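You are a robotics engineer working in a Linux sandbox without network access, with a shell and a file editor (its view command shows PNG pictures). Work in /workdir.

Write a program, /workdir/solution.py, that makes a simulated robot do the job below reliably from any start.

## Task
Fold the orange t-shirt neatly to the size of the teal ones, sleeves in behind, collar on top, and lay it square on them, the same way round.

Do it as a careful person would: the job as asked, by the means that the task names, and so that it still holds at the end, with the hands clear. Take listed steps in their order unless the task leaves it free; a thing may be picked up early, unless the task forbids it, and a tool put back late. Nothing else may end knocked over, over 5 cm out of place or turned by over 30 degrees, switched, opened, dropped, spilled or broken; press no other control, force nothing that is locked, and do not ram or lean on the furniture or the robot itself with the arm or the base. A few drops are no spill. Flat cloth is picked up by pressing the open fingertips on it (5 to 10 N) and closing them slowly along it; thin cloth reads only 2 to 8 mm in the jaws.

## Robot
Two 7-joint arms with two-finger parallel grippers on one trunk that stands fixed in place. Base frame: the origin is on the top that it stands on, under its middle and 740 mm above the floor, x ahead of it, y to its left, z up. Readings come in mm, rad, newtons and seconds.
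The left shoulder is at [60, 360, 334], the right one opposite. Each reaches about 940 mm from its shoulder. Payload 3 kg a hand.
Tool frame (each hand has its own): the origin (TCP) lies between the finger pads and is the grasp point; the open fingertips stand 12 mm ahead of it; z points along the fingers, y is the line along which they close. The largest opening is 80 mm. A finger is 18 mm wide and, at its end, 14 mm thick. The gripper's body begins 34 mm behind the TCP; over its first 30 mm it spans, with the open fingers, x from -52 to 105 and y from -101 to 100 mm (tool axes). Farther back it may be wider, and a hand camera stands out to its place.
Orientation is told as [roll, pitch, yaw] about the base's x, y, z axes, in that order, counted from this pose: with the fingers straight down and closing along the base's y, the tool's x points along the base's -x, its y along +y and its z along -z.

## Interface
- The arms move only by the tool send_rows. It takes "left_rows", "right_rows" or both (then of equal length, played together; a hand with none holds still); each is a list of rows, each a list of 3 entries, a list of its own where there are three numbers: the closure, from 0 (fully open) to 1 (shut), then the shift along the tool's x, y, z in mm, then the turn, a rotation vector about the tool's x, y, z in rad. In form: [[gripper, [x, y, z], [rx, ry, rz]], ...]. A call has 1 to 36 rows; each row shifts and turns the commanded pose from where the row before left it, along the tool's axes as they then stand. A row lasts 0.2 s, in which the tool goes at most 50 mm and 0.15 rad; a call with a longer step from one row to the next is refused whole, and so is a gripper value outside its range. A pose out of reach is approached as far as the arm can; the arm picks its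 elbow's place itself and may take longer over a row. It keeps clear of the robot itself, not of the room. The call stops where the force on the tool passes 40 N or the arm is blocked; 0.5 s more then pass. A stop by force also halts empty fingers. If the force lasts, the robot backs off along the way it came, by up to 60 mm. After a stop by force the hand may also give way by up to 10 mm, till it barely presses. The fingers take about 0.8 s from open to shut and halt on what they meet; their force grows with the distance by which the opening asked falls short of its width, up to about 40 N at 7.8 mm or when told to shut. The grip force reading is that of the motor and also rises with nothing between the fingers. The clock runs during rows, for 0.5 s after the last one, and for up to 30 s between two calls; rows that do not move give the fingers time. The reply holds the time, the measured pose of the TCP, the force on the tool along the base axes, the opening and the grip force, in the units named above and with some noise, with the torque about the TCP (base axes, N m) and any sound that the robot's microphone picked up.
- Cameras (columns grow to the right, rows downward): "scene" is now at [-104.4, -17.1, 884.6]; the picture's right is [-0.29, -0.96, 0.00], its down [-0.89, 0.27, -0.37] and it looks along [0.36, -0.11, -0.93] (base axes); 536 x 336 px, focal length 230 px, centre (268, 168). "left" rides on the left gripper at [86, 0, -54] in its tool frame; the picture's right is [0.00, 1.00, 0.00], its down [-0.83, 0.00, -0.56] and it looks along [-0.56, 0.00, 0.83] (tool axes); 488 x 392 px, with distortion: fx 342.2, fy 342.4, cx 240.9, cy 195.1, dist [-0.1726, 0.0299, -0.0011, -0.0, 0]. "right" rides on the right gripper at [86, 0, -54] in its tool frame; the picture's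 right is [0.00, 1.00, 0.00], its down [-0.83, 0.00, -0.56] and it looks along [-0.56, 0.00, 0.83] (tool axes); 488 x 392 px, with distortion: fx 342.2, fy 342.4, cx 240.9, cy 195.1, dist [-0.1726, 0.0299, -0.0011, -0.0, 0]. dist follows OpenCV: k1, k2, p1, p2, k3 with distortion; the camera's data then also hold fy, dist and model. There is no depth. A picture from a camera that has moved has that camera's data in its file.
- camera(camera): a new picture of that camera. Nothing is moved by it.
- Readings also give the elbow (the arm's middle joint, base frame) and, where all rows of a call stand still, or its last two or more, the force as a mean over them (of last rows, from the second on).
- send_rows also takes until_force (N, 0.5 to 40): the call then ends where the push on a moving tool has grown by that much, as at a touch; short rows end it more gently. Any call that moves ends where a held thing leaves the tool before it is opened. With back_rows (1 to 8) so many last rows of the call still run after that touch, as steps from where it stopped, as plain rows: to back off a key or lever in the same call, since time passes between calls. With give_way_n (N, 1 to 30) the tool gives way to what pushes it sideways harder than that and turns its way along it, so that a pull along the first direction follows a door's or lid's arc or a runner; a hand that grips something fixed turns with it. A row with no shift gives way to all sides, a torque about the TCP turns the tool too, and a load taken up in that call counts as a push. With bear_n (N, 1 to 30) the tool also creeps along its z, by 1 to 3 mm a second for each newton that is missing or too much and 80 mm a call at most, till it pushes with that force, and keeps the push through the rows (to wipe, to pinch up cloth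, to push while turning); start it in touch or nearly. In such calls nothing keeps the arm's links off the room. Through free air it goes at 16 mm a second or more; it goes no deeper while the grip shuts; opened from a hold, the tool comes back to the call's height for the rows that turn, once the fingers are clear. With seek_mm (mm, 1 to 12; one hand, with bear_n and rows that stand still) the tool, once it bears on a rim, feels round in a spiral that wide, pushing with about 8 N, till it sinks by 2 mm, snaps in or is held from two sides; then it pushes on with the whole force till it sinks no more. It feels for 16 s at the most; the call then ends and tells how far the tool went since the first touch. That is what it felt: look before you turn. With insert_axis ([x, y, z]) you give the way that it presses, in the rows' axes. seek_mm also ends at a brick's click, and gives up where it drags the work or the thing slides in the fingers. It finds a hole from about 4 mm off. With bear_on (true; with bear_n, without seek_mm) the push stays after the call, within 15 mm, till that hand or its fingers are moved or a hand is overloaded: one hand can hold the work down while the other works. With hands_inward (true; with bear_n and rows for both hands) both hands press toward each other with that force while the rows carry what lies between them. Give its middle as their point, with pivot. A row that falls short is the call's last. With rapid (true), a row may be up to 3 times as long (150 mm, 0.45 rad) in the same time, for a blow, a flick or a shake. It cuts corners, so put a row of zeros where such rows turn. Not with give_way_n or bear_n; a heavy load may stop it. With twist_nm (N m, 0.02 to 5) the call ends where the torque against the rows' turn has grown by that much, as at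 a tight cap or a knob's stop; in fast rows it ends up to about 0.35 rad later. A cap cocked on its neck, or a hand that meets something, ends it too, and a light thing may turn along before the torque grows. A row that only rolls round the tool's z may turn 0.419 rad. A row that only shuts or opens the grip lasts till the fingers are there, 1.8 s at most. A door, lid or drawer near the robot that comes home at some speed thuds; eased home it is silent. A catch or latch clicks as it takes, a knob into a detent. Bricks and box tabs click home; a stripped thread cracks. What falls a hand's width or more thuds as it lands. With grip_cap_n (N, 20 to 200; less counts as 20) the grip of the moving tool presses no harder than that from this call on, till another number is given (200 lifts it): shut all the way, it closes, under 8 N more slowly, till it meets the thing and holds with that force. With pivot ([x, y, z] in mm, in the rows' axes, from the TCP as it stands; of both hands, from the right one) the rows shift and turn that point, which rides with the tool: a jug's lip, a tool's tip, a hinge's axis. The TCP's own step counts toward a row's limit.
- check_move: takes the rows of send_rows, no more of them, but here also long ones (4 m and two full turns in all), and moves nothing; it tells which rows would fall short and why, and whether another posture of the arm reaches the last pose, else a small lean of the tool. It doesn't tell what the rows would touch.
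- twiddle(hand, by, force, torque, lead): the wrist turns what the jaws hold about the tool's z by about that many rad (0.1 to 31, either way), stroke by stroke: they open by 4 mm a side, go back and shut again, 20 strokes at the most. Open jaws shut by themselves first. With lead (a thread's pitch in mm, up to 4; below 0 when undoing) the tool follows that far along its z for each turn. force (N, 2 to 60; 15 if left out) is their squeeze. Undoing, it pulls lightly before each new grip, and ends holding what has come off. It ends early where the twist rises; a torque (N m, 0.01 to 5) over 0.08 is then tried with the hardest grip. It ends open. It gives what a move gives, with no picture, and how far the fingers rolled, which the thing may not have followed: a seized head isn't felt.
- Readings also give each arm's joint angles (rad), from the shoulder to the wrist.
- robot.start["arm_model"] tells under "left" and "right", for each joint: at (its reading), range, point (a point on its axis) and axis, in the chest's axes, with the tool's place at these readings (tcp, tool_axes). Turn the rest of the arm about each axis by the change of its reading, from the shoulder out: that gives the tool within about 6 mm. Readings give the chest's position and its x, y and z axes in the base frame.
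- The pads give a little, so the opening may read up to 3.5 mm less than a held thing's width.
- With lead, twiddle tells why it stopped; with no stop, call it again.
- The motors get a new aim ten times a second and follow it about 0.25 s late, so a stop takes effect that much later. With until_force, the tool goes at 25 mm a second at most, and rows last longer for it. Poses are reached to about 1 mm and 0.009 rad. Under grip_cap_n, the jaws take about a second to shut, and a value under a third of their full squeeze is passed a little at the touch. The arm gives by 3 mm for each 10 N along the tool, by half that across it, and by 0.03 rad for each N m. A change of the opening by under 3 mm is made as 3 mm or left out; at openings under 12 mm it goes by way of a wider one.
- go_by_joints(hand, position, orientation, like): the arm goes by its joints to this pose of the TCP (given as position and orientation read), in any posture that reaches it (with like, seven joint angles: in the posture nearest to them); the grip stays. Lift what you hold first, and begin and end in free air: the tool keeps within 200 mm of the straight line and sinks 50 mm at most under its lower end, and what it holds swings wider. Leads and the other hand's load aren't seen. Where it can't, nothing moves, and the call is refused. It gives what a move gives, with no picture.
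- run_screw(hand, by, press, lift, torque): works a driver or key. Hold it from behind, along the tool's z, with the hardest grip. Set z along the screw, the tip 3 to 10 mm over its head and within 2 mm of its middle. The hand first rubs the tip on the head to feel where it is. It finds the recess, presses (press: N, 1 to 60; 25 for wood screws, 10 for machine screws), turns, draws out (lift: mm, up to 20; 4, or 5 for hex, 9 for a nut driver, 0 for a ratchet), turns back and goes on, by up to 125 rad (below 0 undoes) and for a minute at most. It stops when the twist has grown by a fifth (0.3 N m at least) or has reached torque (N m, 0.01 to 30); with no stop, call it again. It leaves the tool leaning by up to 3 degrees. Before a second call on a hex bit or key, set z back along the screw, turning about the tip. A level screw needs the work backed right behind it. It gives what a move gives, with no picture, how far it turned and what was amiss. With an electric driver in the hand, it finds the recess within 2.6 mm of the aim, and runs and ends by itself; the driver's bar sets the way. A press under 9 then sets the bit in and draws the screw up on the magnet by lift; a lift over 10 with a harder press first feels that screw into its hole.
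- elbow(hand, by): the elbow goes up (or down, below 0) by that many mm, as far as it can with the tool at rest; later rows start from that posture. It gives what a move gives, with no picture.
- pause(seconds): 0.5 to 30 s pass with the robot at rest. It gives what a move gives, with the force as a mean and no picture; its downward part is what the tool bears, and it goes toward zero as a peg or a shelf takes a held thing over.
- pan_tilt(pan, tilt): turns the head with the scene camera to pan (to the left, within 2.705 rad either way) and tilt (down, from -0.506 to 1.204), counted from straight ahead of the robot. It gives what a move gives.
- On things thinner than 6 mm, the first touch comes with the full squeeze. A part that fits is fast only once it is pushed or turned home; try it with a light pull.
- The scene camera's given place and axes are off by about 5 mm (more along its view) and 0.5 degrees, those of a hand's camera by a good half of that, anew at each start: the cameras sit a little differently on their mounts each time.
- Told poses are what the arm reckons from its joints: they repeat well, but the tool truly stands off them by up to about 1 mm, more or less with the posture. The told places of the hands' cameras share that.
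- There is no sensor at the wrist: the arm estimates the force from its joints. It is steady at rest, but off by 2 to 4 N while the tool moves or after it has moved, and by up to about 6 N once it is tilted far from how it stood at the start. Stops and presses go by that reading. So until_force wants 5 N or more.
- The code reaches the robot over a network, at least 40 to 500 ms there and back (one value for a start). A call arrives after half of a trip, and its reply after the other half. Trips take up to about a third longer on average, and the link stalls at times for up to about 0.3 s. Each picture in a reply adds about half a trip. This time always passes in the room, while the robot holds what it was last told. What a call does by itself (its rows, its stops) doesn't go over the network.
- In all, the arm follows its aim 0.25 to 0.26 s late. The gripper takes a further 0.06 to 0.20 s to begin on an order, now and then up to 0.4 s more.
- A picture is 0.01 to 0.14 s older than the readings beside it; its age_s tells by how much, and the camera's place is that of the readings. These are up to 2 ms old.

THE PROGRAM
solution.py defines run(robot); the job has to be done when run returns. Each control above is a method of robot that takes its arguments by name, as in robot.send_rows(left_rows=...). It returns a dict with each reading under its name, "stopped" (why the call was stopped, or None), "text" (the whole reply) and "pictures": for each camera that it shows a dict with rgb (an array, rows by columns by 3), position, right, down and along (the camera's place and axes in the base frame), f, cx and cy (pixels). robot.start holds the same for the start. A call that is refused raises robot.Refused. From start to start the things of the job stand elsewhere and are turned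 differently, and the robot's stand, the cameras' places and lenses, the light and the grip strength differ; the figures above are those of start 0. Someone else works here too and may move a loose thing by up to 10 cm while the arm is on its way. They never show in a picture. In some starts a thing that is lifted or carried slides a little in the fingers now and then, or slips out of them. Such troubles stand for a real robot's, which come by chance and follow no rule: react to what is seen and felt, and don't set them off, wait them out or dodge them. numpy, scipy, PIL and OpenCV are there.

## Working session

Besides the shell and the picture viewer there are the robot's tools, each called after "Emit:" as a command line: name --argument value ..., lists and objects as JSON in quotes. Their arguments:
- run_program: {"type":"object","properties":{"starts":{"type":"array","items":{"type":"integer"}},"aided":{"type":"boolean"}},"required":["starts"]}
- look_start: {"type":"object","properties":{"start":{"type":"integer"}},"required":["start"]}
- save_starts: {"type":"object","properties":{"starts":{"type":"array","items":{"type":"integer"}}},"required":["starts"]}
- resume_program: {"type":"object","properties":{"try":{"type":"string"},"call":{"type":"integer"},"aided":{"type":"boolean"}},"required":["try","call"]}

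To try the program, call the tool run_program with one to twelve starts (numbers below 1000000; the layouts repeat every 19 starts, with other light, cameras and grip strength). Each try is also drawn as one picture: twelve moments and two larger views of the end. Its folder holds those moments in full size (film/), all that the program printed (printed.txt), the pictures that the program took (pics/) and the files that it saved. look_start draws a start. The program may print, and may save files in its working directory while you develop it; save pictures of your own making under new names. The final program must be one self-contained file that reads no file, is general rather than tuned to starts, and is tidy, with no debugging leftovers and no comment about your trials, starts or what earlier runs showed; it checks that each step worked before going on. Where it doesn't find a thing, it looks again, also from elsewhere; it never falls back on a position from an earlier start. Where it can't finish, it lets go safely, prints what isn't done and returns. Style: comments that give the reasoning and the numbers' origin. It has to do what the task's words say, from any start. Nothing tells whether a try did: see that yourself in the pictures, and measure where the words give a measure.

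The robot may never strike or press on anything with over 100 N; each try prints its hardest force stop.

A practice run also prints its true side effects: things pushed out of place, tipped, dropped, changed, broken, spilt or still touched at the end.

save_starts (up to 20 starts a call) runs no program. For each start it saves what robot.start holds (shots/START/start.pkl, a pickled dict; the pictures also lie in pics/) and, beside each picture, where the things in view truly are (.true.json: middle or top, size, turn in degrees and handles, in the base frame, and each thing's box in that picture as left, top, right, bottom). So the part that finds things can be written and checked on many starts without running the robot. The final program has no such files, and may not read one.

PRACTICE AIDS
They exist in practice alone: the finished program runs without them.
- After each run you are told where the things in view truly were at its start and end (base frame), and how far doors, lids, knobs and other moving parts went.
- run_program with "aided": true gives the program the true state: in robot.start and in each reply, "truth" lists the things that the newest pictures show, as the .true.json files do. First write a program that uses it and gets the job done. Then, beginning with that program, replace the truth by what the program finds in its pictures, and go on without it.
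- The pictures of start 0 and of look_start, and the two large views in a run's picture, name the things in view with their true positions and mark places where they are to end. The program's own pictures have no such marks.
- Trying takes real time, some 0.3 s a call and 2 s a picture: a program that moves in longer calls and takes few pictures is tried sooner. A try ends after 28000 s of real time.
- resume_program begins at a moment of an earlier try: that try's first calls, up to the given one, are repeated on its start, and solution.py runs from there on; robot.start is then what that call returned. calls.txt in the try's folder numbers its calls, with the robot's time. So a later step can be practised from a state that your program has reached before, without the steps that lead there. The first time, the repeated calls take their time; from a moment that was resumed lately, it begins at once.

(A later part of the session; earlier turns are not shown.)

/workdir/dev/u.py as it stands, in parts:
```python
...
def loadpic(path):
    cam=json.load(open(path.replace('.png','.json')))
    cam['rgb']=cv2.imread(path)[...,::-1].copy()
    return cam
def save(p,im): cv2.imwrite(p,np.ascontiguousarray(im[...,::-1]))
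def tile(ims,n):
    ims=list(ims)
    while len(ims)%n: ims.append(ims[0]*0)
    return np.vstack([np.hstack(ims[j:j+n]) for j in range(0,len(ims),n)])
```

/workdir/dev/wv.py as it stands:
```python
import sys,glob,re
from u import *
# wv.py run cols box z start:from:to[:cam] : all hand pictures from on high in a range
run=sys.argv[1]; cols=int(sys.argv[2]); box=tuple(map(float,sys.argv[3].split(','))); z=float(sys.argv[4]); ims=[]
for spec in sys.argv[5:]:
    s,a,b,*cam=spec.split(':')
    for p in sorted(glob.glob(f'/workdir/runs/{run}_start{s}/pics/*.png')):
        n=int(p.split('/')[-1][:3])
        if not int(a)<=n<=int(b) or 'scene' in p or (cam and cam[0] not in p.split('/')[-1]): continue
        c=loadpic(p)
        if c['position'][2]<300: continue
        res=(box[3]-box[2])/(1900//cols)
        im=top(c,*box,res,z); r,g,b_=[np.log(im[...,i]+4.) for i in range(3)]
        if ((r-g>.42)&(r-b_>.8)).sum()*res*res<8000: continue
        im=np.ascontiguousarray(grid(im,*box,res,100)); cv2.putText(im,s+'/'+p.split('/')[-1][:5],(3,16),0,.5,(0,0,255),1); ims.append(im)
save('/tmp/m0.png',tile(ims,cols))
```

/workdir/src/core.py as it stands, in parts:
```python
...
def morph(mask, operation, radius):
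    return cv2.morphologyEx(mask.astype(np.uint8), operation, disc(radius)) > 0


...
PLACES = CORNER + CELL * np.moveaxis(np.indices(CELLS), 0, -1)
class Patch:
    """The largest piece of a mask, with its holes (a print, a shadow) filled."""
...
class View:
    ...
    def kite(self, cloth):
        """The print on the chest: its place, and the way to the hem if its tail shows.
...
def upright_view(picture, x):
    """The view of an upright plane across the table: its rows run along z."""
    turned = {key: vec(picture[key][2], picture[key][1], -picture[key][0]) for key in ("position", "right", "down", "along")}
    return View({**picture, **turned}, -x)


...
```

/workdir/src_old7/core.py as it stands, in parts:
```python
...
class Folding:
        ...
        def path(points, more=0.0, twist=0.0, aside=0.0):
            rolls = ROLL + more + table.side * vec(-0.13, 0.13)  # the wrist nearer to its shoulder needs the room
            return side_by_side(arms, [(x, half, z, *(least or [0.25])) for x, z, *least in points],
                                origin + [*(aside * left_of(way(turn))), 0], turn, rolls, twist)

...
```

View /workdir/runs/069_start128/film.png

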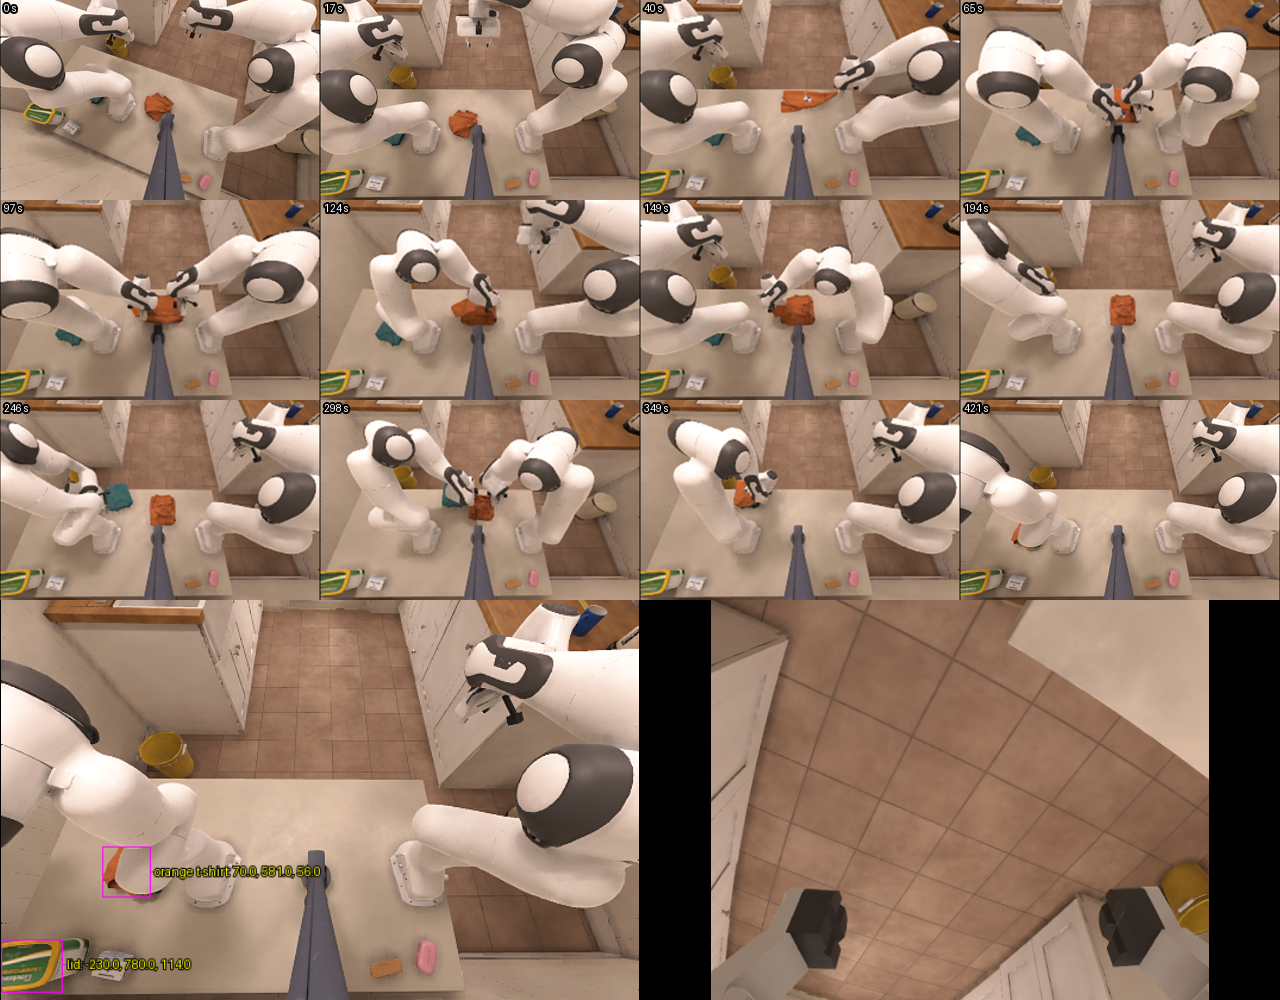

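```bash
cd /workdir/dev; python wv.py 069 5 60,460,-420,380 3 121:10:90; grep -v "^pic" ../runs/069_start121/log.txt | sed -n '/^wedge/,$p' | cut -c1-190
```

```text
wedge [229.72566372 -78.9380531 ] [0.89912504 0.43769186]
jump t=42.0 r=700 l [161  98 130] F2 g80.0 u-47 q[ 1.1 -0.3  0.2  2.9 -0.3  0.8 -0.6] 
send t=43.5 r=778 l [162  98  19] F3 g33.8 u23 q[ 1.   0.2  0.2  2.8 -0.8  0.5 -0.1] 
send t=44.9 r=856 l [162  98   6] F9 g33.7 u31 q[ 1.   0.3  0.2  2.8 -0.9  0.4 -0.1] 
SHUT 2.0 left joints allow a turn about the tool's z of: [3.665, -2.269]
send t=46.9 r=972 l [162  97   6] F9 g3.6 u31 q[ 1.   0.3  0.2  2.8 -0.9  0.4 -0.1] 
send t=51.3 r=1093 l [366 216 430] F-1 g3.1 u-205 q[ 0.3 -0.7  0.1  2.4  0.1  1.4 -1.2] r [ 366 -215  430] F-3 g3.4 u-155 q[ 0.8 -0.7 -0.3  2.4 -0.2  1.4 -0.9] 
send t=52.3 r=1117 l [406 215 400] F1 g3.1 u-176 q[ 0.3 -0.6  0.1  2.4  0.   1.3 -1.2] r [ 405 -215  399] F-2 g3.4 u-134 q[ 0.8 -0.6 -0.4  2.4 -0.2  1.3 -1. ] 
send t=57.7 r=1245 l [136 101  50] F1 g3.0 u38 q[ 0.1  0.2  1.   2.9  0.7  0.6 -1.2] r [ 135 -101   49] F-3 g3.4 u-4 q[ 1.4  0.1 -0.3  2.9  0.9  0.7 -1.3] 
send t=58.9 r=1279 l [135 100  50] F1 g44.4 u37 q[ 0.1  0.2  1.   2.9  0.7  0.6 -1.2] r [ 134 -101   49] F-3 g43.3 u-4 q[ 1.4  0.1 -0.3  2.9  0.9  0.7 -1.3] 
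send t=60.1 r=1308 l [145 120 140] F-0 g44.5 u-148 q[ 0.1 -0.5  0.9  2.9  0.9  1.2 -1.3] r [ 145 -120  140] F-4 g43.3 u-40 q[ 1.3 -0.3 -0.4  3.   0.4  0.9 -1. ] 
jump t=62.3 r=1328 l [440 481 320] F0 g44.5 u-143 q[-0.3 -0.5 -0.   2.5  0.   1.1 -0.8] 
jump t=65.5 r=1332 r [320   0 440] F-4 g43.3 u-26 q[ 1.  -0.1 -0.3  1.9  0.4  1.8  0.8] 
hem [-44. 291.] 68 0.004
laid False [204.46896552  31.6137931 ]
hem [-44. 291.] 68 0.004
jump t=68.2 r=1338 r [194 215 130] F-1 g43.3 u20 q[ 1.3  0.4  0.   2.1 -0.   0.7  0.2] 
CANT right hand would fall short: row 1 (row 1: the arm would meet the robot's body; short by 87.0 mm and 0.0 rad; no clear posture reaches the last pose from here; it does with the tool tur
jump t=73.3 r=1345 r [194 216 130] F-1 g43.3 u18 q[ 1.3  0.4  0.   2.1 -0.   0.7 -3. ] 
CANT right hand would fall short: row 1 (row 1: the arm would meet the robot's body; short by 93.0 mm and 0.0 rad; no clear posture reaches the last pose from here; it does with the tool tur
jump t=78.0 r=1352 r [194 215 130] F-2 g43.3 u19 q[ 1.3  0.4  0.   2.1 -0.   0.7 -0.2] 
send t=79.5 r=1364 r [194 216  15] F-2 g36.2 u37 q[ 1.3  0.6  0.   2.  -0.   0.5 -0.2] 
send t=80.9 r=1395 r [193 216   3] F2 g36.4 u39 q[ 1.3  0.7  0.   2.  -0.   0.5 -0.2] 
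SHUT 1.2 right joints allow a turn about the tool's z of: [0.175, -1.745]
send t=82.1 r=1424 r [194 216   4] F2 g2.2 u40 q[ 1.3  0.7  0.   2.  -0.   0.5 -0.2] 
send t=90.0 r=1553 r [ 267 -248  115] F-2 g2.2 u-69 q[ 1.  -0.3 -0.6  3.  -0.2  0.8 -0.8] 
send t=91.0 r=1569 r [ 275 -300   60] F-3 g2.2 u-8 q[ 1.   0.  -0.7  2.9  0.   0.7 -1.1] 
jump t=93.8 r=1607 l [320  40 440] F0 g44.5 u-49 q[ 0.8 -0.2 -0.1  2.   0.4  1.8  0.7] 
wedge [123.20547945 -44.82191781] None
send t=96.2 r=1643 r [ 275 -500   69] F-3 g2.2 u-10 q[ 0.6  0.  -1.   2.9 -0.5  0.7 -1.3] 
jump t=97.8 r=1671 l [ 320 -100  440] F0 g44.5 u29 q[0.5 0.1 0.4 1.6 0.4 1.8 0.9] 
jump t=101.5 r=1729 l [291 -62 130] F2 g44.5 u14 q[ 1.   0.1  0.1  2.5 -0.   0.5 -1.1] 
send t=103.0 r=1750 l [290 -62  15] F2 g36.5 u60 q[ 1.   0.5  0.   2.4 -0.   0.3 -1.1] 
send t=104.9 r=1774 l [290 -62   1] F3 g35.9 u66 q[ 1.   0.5  0.   2.4 -0.1  0.2 -1.1] 
send t=105.9 r=1787 l [291 -62   1] F6 g36.0 u67 q[ 1.   0.5  0.   2.4 -0.   0.2 -1.1] 
SHUT 2.0 left joints allow a turn about the tool's z of: [3.316, -4.014]
send t=107.9 r=1813 l [290 -62   1] F7 g3.1 u66 q[ 1.   0.5  0.   2.4 -0.1  0.2 -1.1] 
send t=112.1 r=1901 l [376 186 330] F0 g2.8 u-131 q[ 0.9 -0.6 -0.3  2.6 -0.2  1.1 -0.9] r [ 375 -188  330] F-3 g2.2 u-126 q[ 0.9 -0.6 -0.4  2.6 -0.2  1.2 -0.9] 
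send t=115.3 r=1956 l [406 211 520] F-0 g2.8 u-124 q[ 0.9 -0.6 -0.3  2.1 -0.2  1.6 -1. ] r [ 405 -212  519] F-2 g2.2 u-118 q[ 0.9 -0.6 -0.3  2.1 -0.2  1.6 -1. ] 
hang 212 32 [284. 194.] 64676.0
send t=117.3 r=1997 l [406 212 315] F2 g2.8 u-125 q[ 0.8 -0.6 -0.4  2.6 -0.2  1.1 -1. ] r [ 406 -212  314] F-2 g2.2 u-121 q[ 0.9 -0.6 -0.4  2.6 -0.3  1.1 -0.9] 
send t=123.0 r=2108 l [134 100  50] F0 g2.8 u44 q[ 0.   0.2  1.   2.9  0.7  0.6 -1.2] r [ 134 -101   49] F-3 g2.2 u-8 q[ 1.5  0.1 -0.4  2.9  0.9  0.7 -1.3] 
send t=124.8 r=2129 l [134 100  50] F0 g43.6 u43 q[ 0.   0.2  1.   2.9  0.7  0.6 -1.2] 
send t=127.9 r=2166 l [145 120 141] F-1 g43.7 u107 q[-1.1  1.   1.7  2.9 -0.6  1.  -0.2] 
send t=129.8 r=2182 r [ 227 -261   60] F-4 g2.2 u-3 q[ 1.1  0.  -0.7  2.9  0.4  0.9 -1.5] 
jump t=133.6 r=2216 l [320  60 440] F-1 g43.7 u-58 q[ 0.8 -0.2 -0.1  2.   0.3  1.8  0.7] 
jump t=136.6 r=2239 l [261 -27 130] F1 g43.7 u-4 q[ 0.9  0.   0.2  2.6 -0.   0.5  0.8] 
send t=138.1 r=2252 l [262 -26  15] F2 g35.8 u57 q[ 1.   0.4  0.1  2.6 -0.2  0.2  0.9] 
send t=139.5 r=2263 l [261 -27   2] F3 g35.6 u63 q[ 1.   0.4  0.1  2.6 -0.2  0.2  0.9] 
send t=140.5 r=2270 l [261 -27   1] F6 g35.6 u64 q[ 1.   0.4  0.1  2.6 -0.2  0.2  0.9] 
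SHUT 1.6 left joints allow a turn about the tool's z of: [5.236, -2.094]
send t=142.1 r=2282 l [261 -26  -1] F1 g1.9 u63 q[ 1.   0.4  0.1  2.6 -0.2  0.2  0.9] 
send t=146.5 r=2323 l [365 152 304] F-1 g1.7 u-168 q[ 0.3 -0.6  0.2  2.7  0.2  1.  -1.1] r [ 361 -178  311] F-1 g2.3 u-130 q[ 0.9 -0.7 -0.4  2.7 -0.2  1.1 -0.9] stopped in row 19 (right hand
TROUBLE stopped in row 19 (right hand): the force on the tool passed its limit at 47 N (the readings are from after the stop); the commanded pose is now the measured one 
```

View /tmp/m0.png

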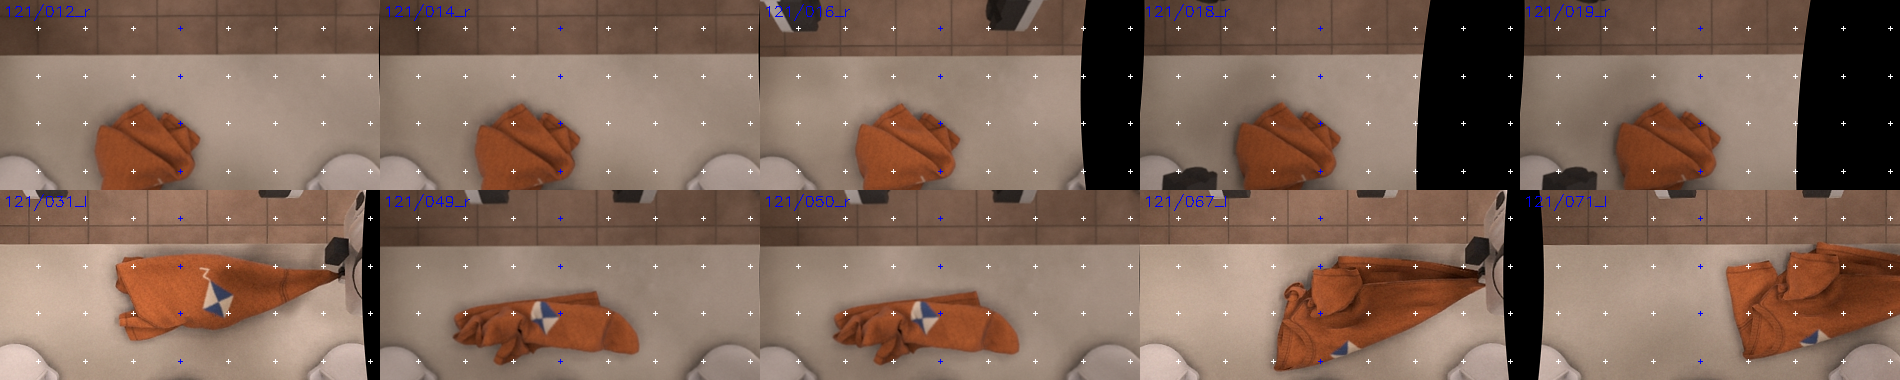

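View /workdir/runs/069_start121/film.png

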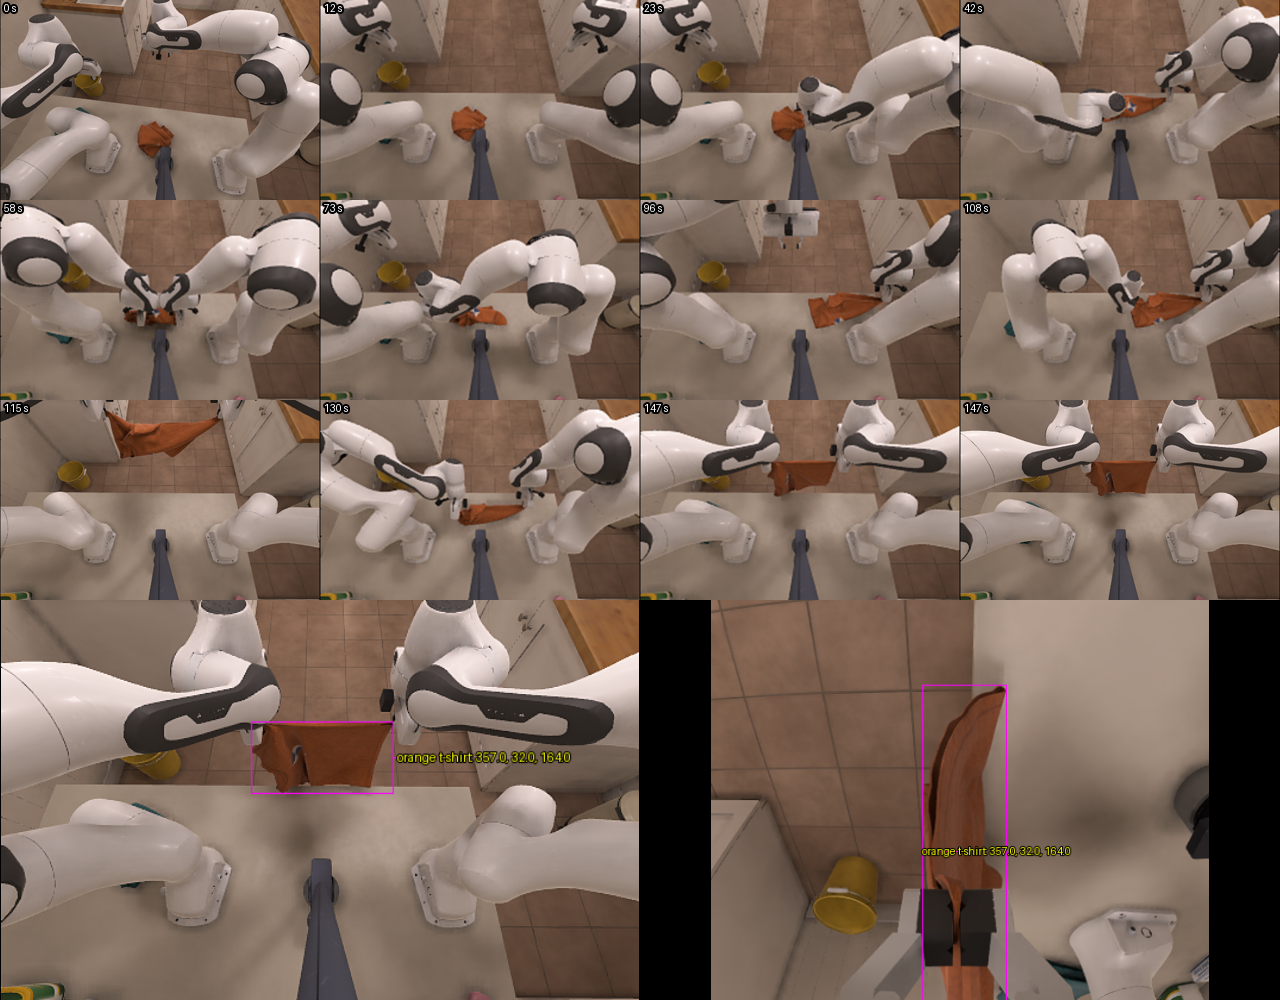

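```bash
cd /workdir/dev; cat > hv.py <<'E'
import sys,glob
from u import *
run=sys.argv[1]; cols=int(sys.argv[2]); rows=[]
ims=[]
for s in sys.argv[3:]:
    ps=sorted(glob.glob(f'/workdir/runs/{run}_start{s}/pics/*scene.png'))[2:]
    keep=[p for i,p in enumerate(ps) if i==len(ps)-1 or int(ps[i+1].split('/')[-1][:3])-int(p.split('/')[-1][:3])>2]
    row=[]
    for p in keep:
        c=loadpic(p); im=c['rgb'][0:200,160:420]
        im=np.ascontiguousarray(cv2.resize(im,(1900//cols,int(1900//cols*200/260))))
        cv2.putText(im,s+'/'+p.split('/')[-1][:3],(3,16),0,.5,(0,0,255),1); row.append(im)
    row+= [np.zeros_like(row[0])]*(-len(row)%cols); ims+=row
save('/tmp/m0.png',tile(ims,cols))
E
python hv.py 069 8 114 115 116 117 119 120 124 131
```

```text
(no output)
```

View /tmp/m0.png

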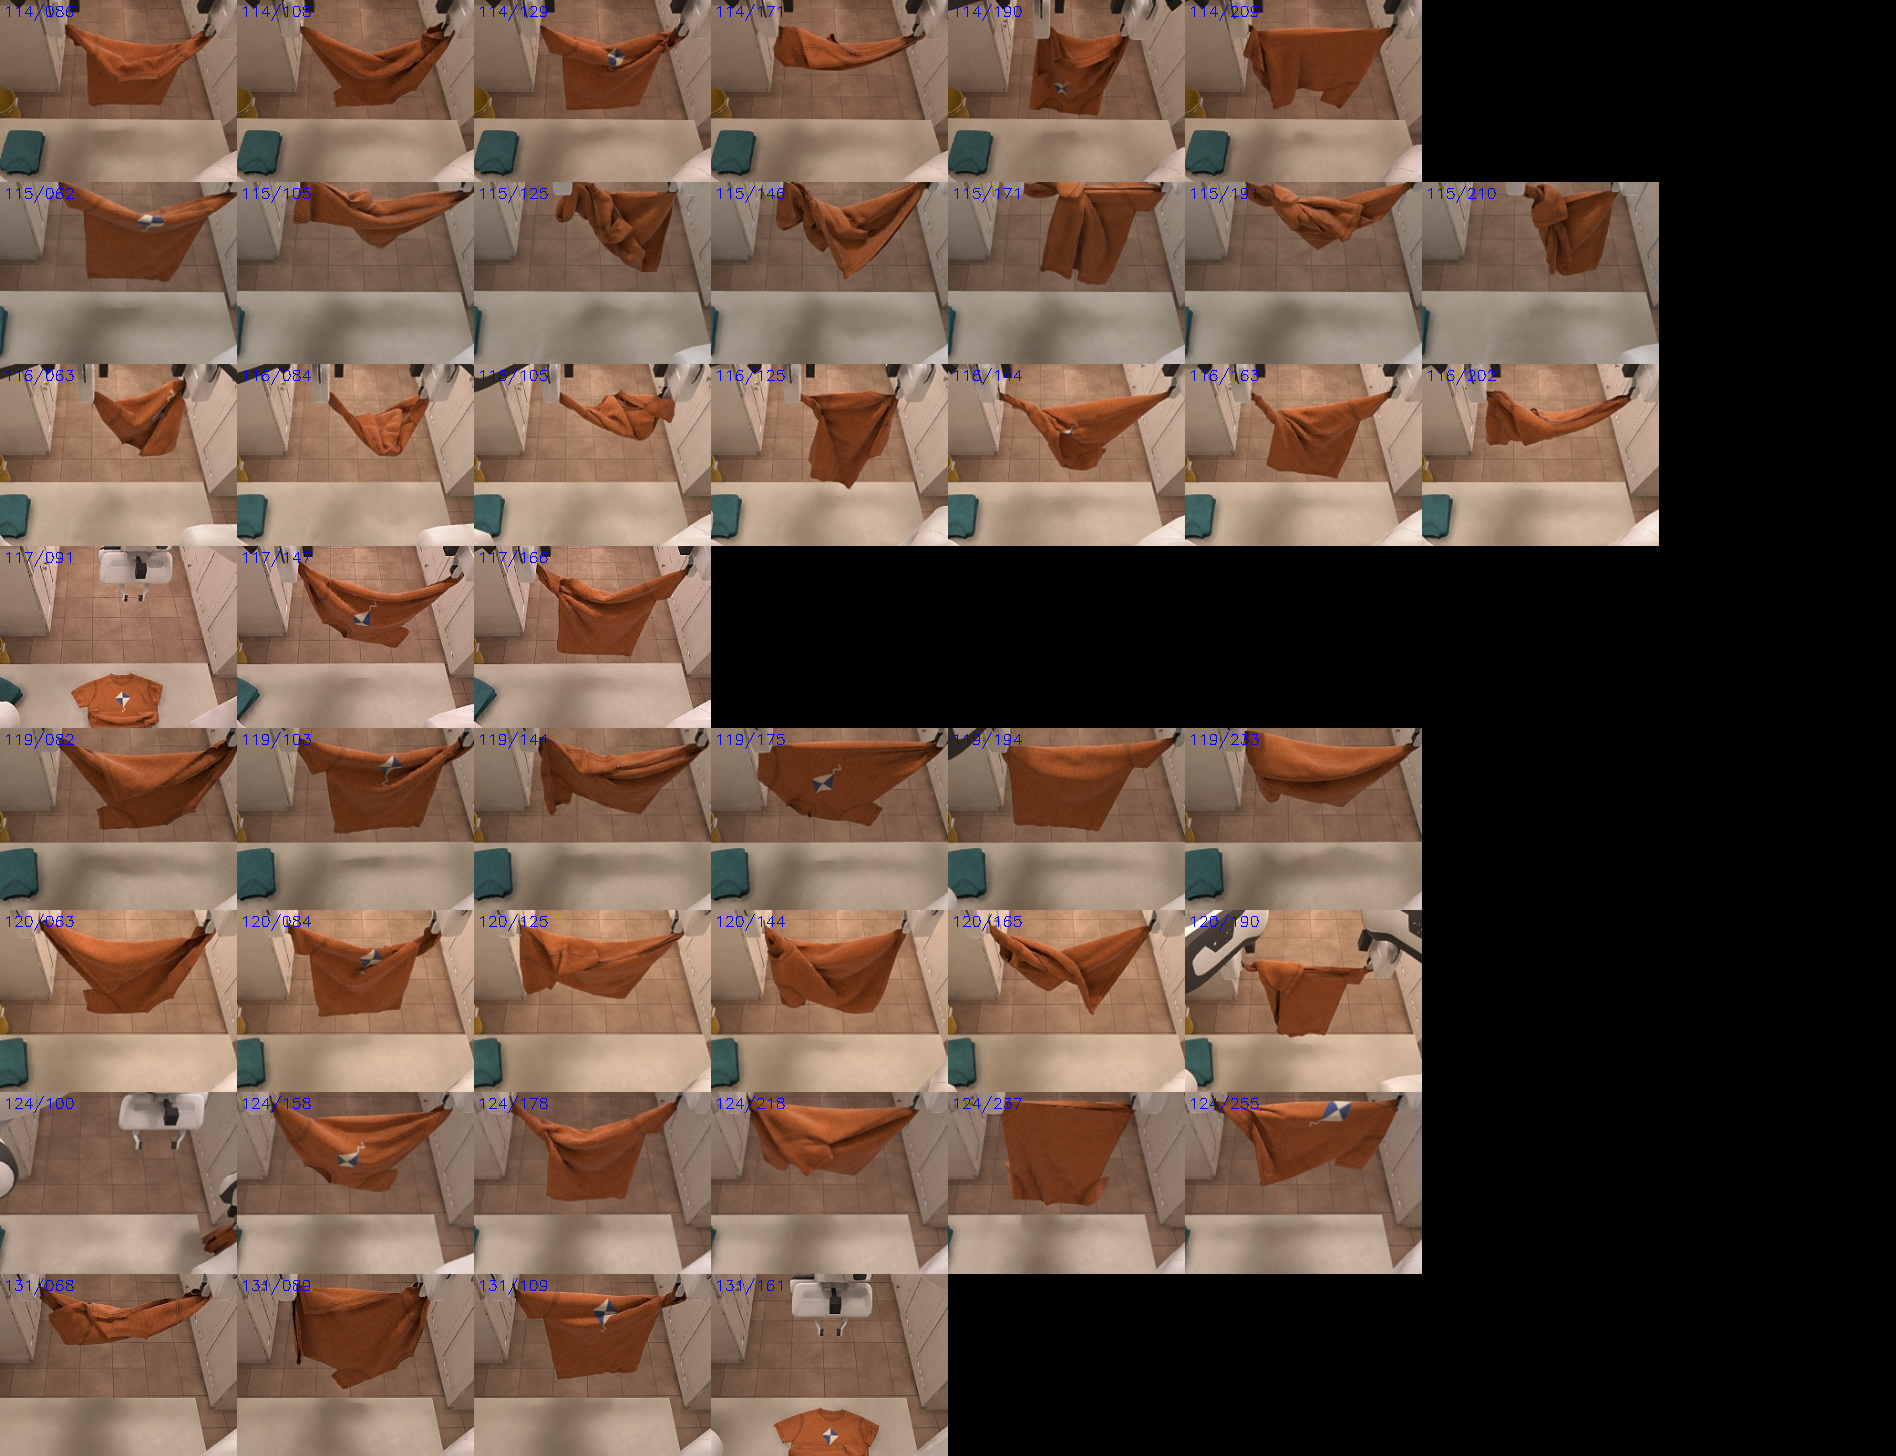

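```bash
cd /workdir/dev; python wv.py 069 7 80,540,-560,300 3 114:55:220 115:40:230 116:40:210 120:40:190
```

```text
(no output)
```

View /tmp/m0.png

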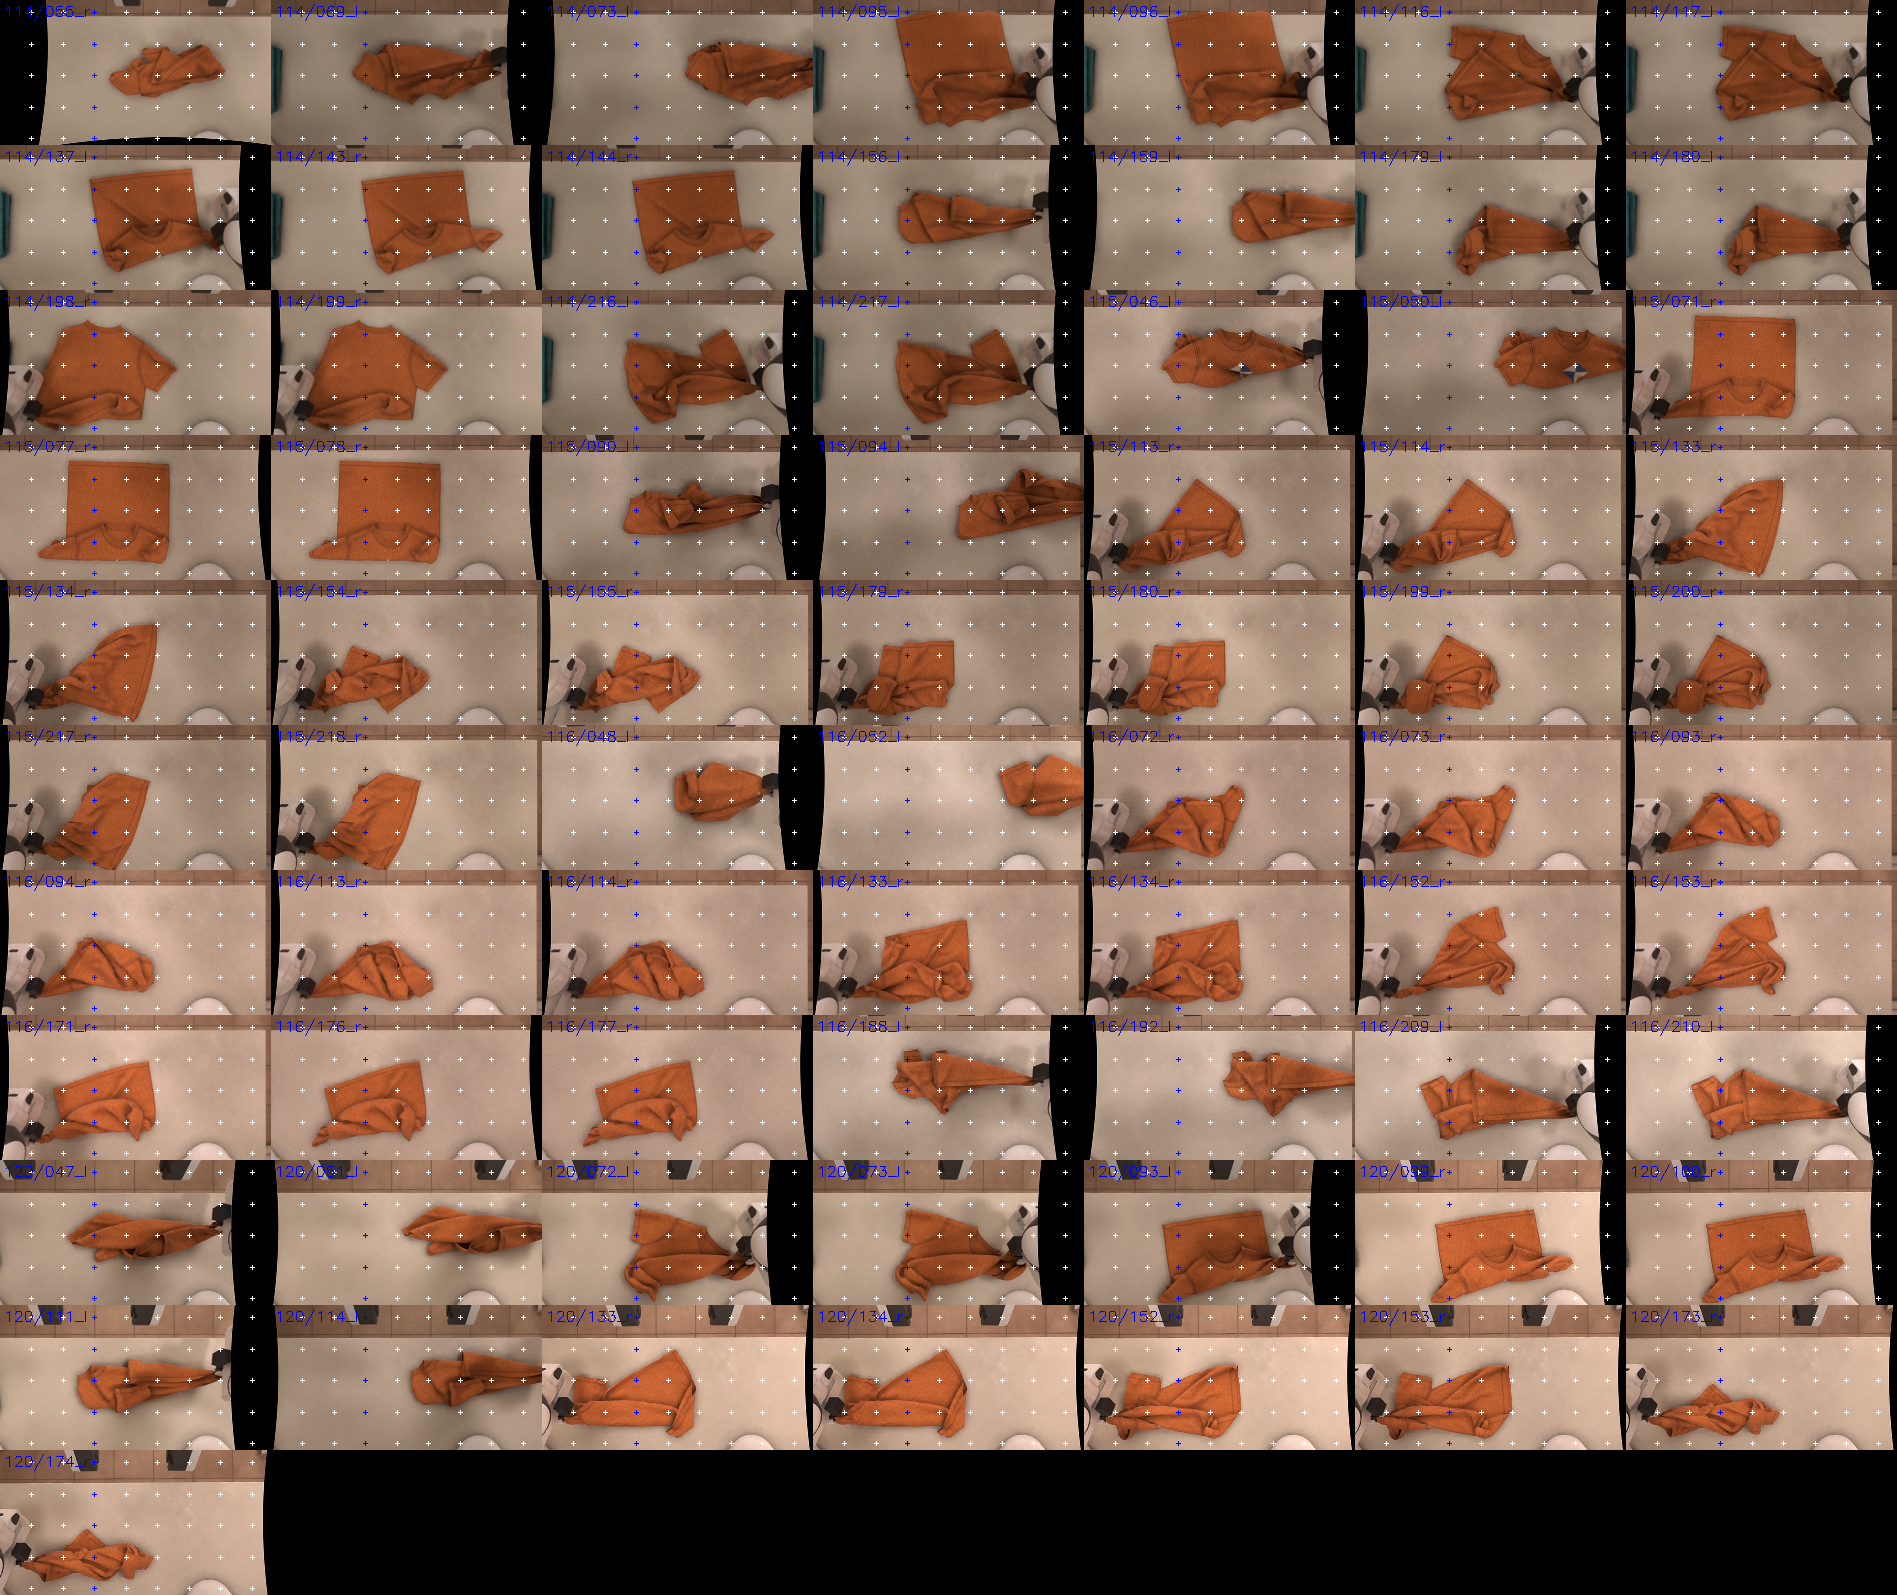

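```bash
cd /workdir/dev; cat > hk.py <<'E'
import sys,glob
sys.path.insert(0,'/workdir/src')
from core import *
from u import loadpic
for s,nn in {'114':[86,108,129,171,190,209],'115':[62,105,146,171],'116':[144,163],'117':[147,166],'119':[82,103,175,194],'120':[63,84],'124':[158,178,237,255],'131':[89,109]}.items():
    for n in nn:
        c=loadpic(f'/workdir/runs/069_start{s}/pics/{n:03d}_scene.png')
        v=upright_view(c,430); cl=Patch(v.orange&(abs(PLACES[...,1]+80)<300)&(PLACES[...,0]>-10))
        inside=morph(cl.mask,cv2.MORPH_CLOSE,30)
        print(s,n,cl.area,v.kite(cl)[0],'blue',(v.blue&inside).sum(),'cool',((v.warmth<0.05)&inside).sum(),'minw %.2f'%v.warmth[inside].min(), 'top',cl.points[:,0].max())
E
python hk.py; grep -E "^pile" ../runs/068_start102/log.txt | head -n 12
```

```text
114 86 94936.0 None blue 0 cool 0 minw 0.29 top 548.0
114 108 94836.0 None blue 0 cool 0 minw 0.23 top 552.0
114 129 105548.0 [ 438.63529412 -131.03529412] blue 87 cool 156 minw -0.38 top 546.0
114 171 39416.0 None blue 0 cool 0 minw 0.27 top 544.0
114 190 100316.0 None blue 0 cool 14 minw -0.03 top 540.0
114 209 110904.0 None blue 0 cool 0 minw 0.50 top 544.0
115 62 90552.0 [ 441.35135135 -152.48648649] blue 76 cool 159 minw -0.54 top 538.0
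115 105 41076.0 None blue 0 cool 0 minw 0.37 top 538.0
115 146 60864.0 None blue 0 cool 0 minw 0.34 top 538.0
115 171 79980.0 None blue 0 cool 0 minw 0.34 top 538.0
116 144 74996.0 None blue 0 cool 0 minw 0.10 top 534.0
116 163 98544.0 None blue 0 cool 0 minw 0.48 top 534.0
117 147 76920.0 [ 361.32258065 -103.29032258] blue 131 cool 214 minw -0.43 top 556.0
117 166 103808.0 None blue 0 cool 0 minw 0.48 top 548.0
119 82 100076.0 None blue 0 cool 0 minw 0.19 top 522.0
119 103 103000.0 [ 458.43902439 -155.80487805] blue 44 cool 84 minw -0.42 top 524.0
119 175 100484.0 [391.88118812 -44.61386139] blue 102 cool 186 minw -0.32 top 522.0
119 194 105744.0 None blue 0 cool 0 minw 0.46 top 526.0
120 63 103916.0 None blue 0 cool 0 minw 0.26 top 544.0
120 84 96284.0 None blue 15 cool 74 minw -0.24 top 532.0
124 158 93112.0 [346.30985915 -56.42253521] blue 80 cool 179 minw -0.40 top 530.0
124 178 101516.0 None blue 0 cool 0 minw 0.46 top 534.0
124 237 132616.0 None blue 0 cool 0 minw 0.50 top 536.0
124 255 85416.0 [ 514.575 -128.725] blue 0 cool 4 minw -0.14 top 538.0
131 89 122140.0 None blue 0 cool 0 minw 0.18 top 542.0
131 109 104832.0 [460.75714286 -82.08571429] blue 150 cool 228 minw -0.57 top 526.0
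pile [140.82, 567.84, -0.48] goal [285.0, 213.08, -0.03] 215.0 176.0
pile [218.37, 519.2, -0.53] goal [285.0, 213.08, -0.03] 214.0 176.0
pile [302.5, 462.59, -0.56] goal [285.0, 213.08, -0.03] 213.0 176.0
pile [286.11, 392.36, 0.09] goal [285.0, 213.08, -0.03] 213.0 176.0
pile [282.44, 211.86, -0.08] goal [285.0, 213.08, -0.03] 213.0 176.0
pile [282.47, 211.74, -0.08] goal [269.0, 455.0, -0.05] 213.0 176.0
pile [284.93, 453.12, 0.0] goal [269.0, 455.0, -0.05] 212.0 176.0
```

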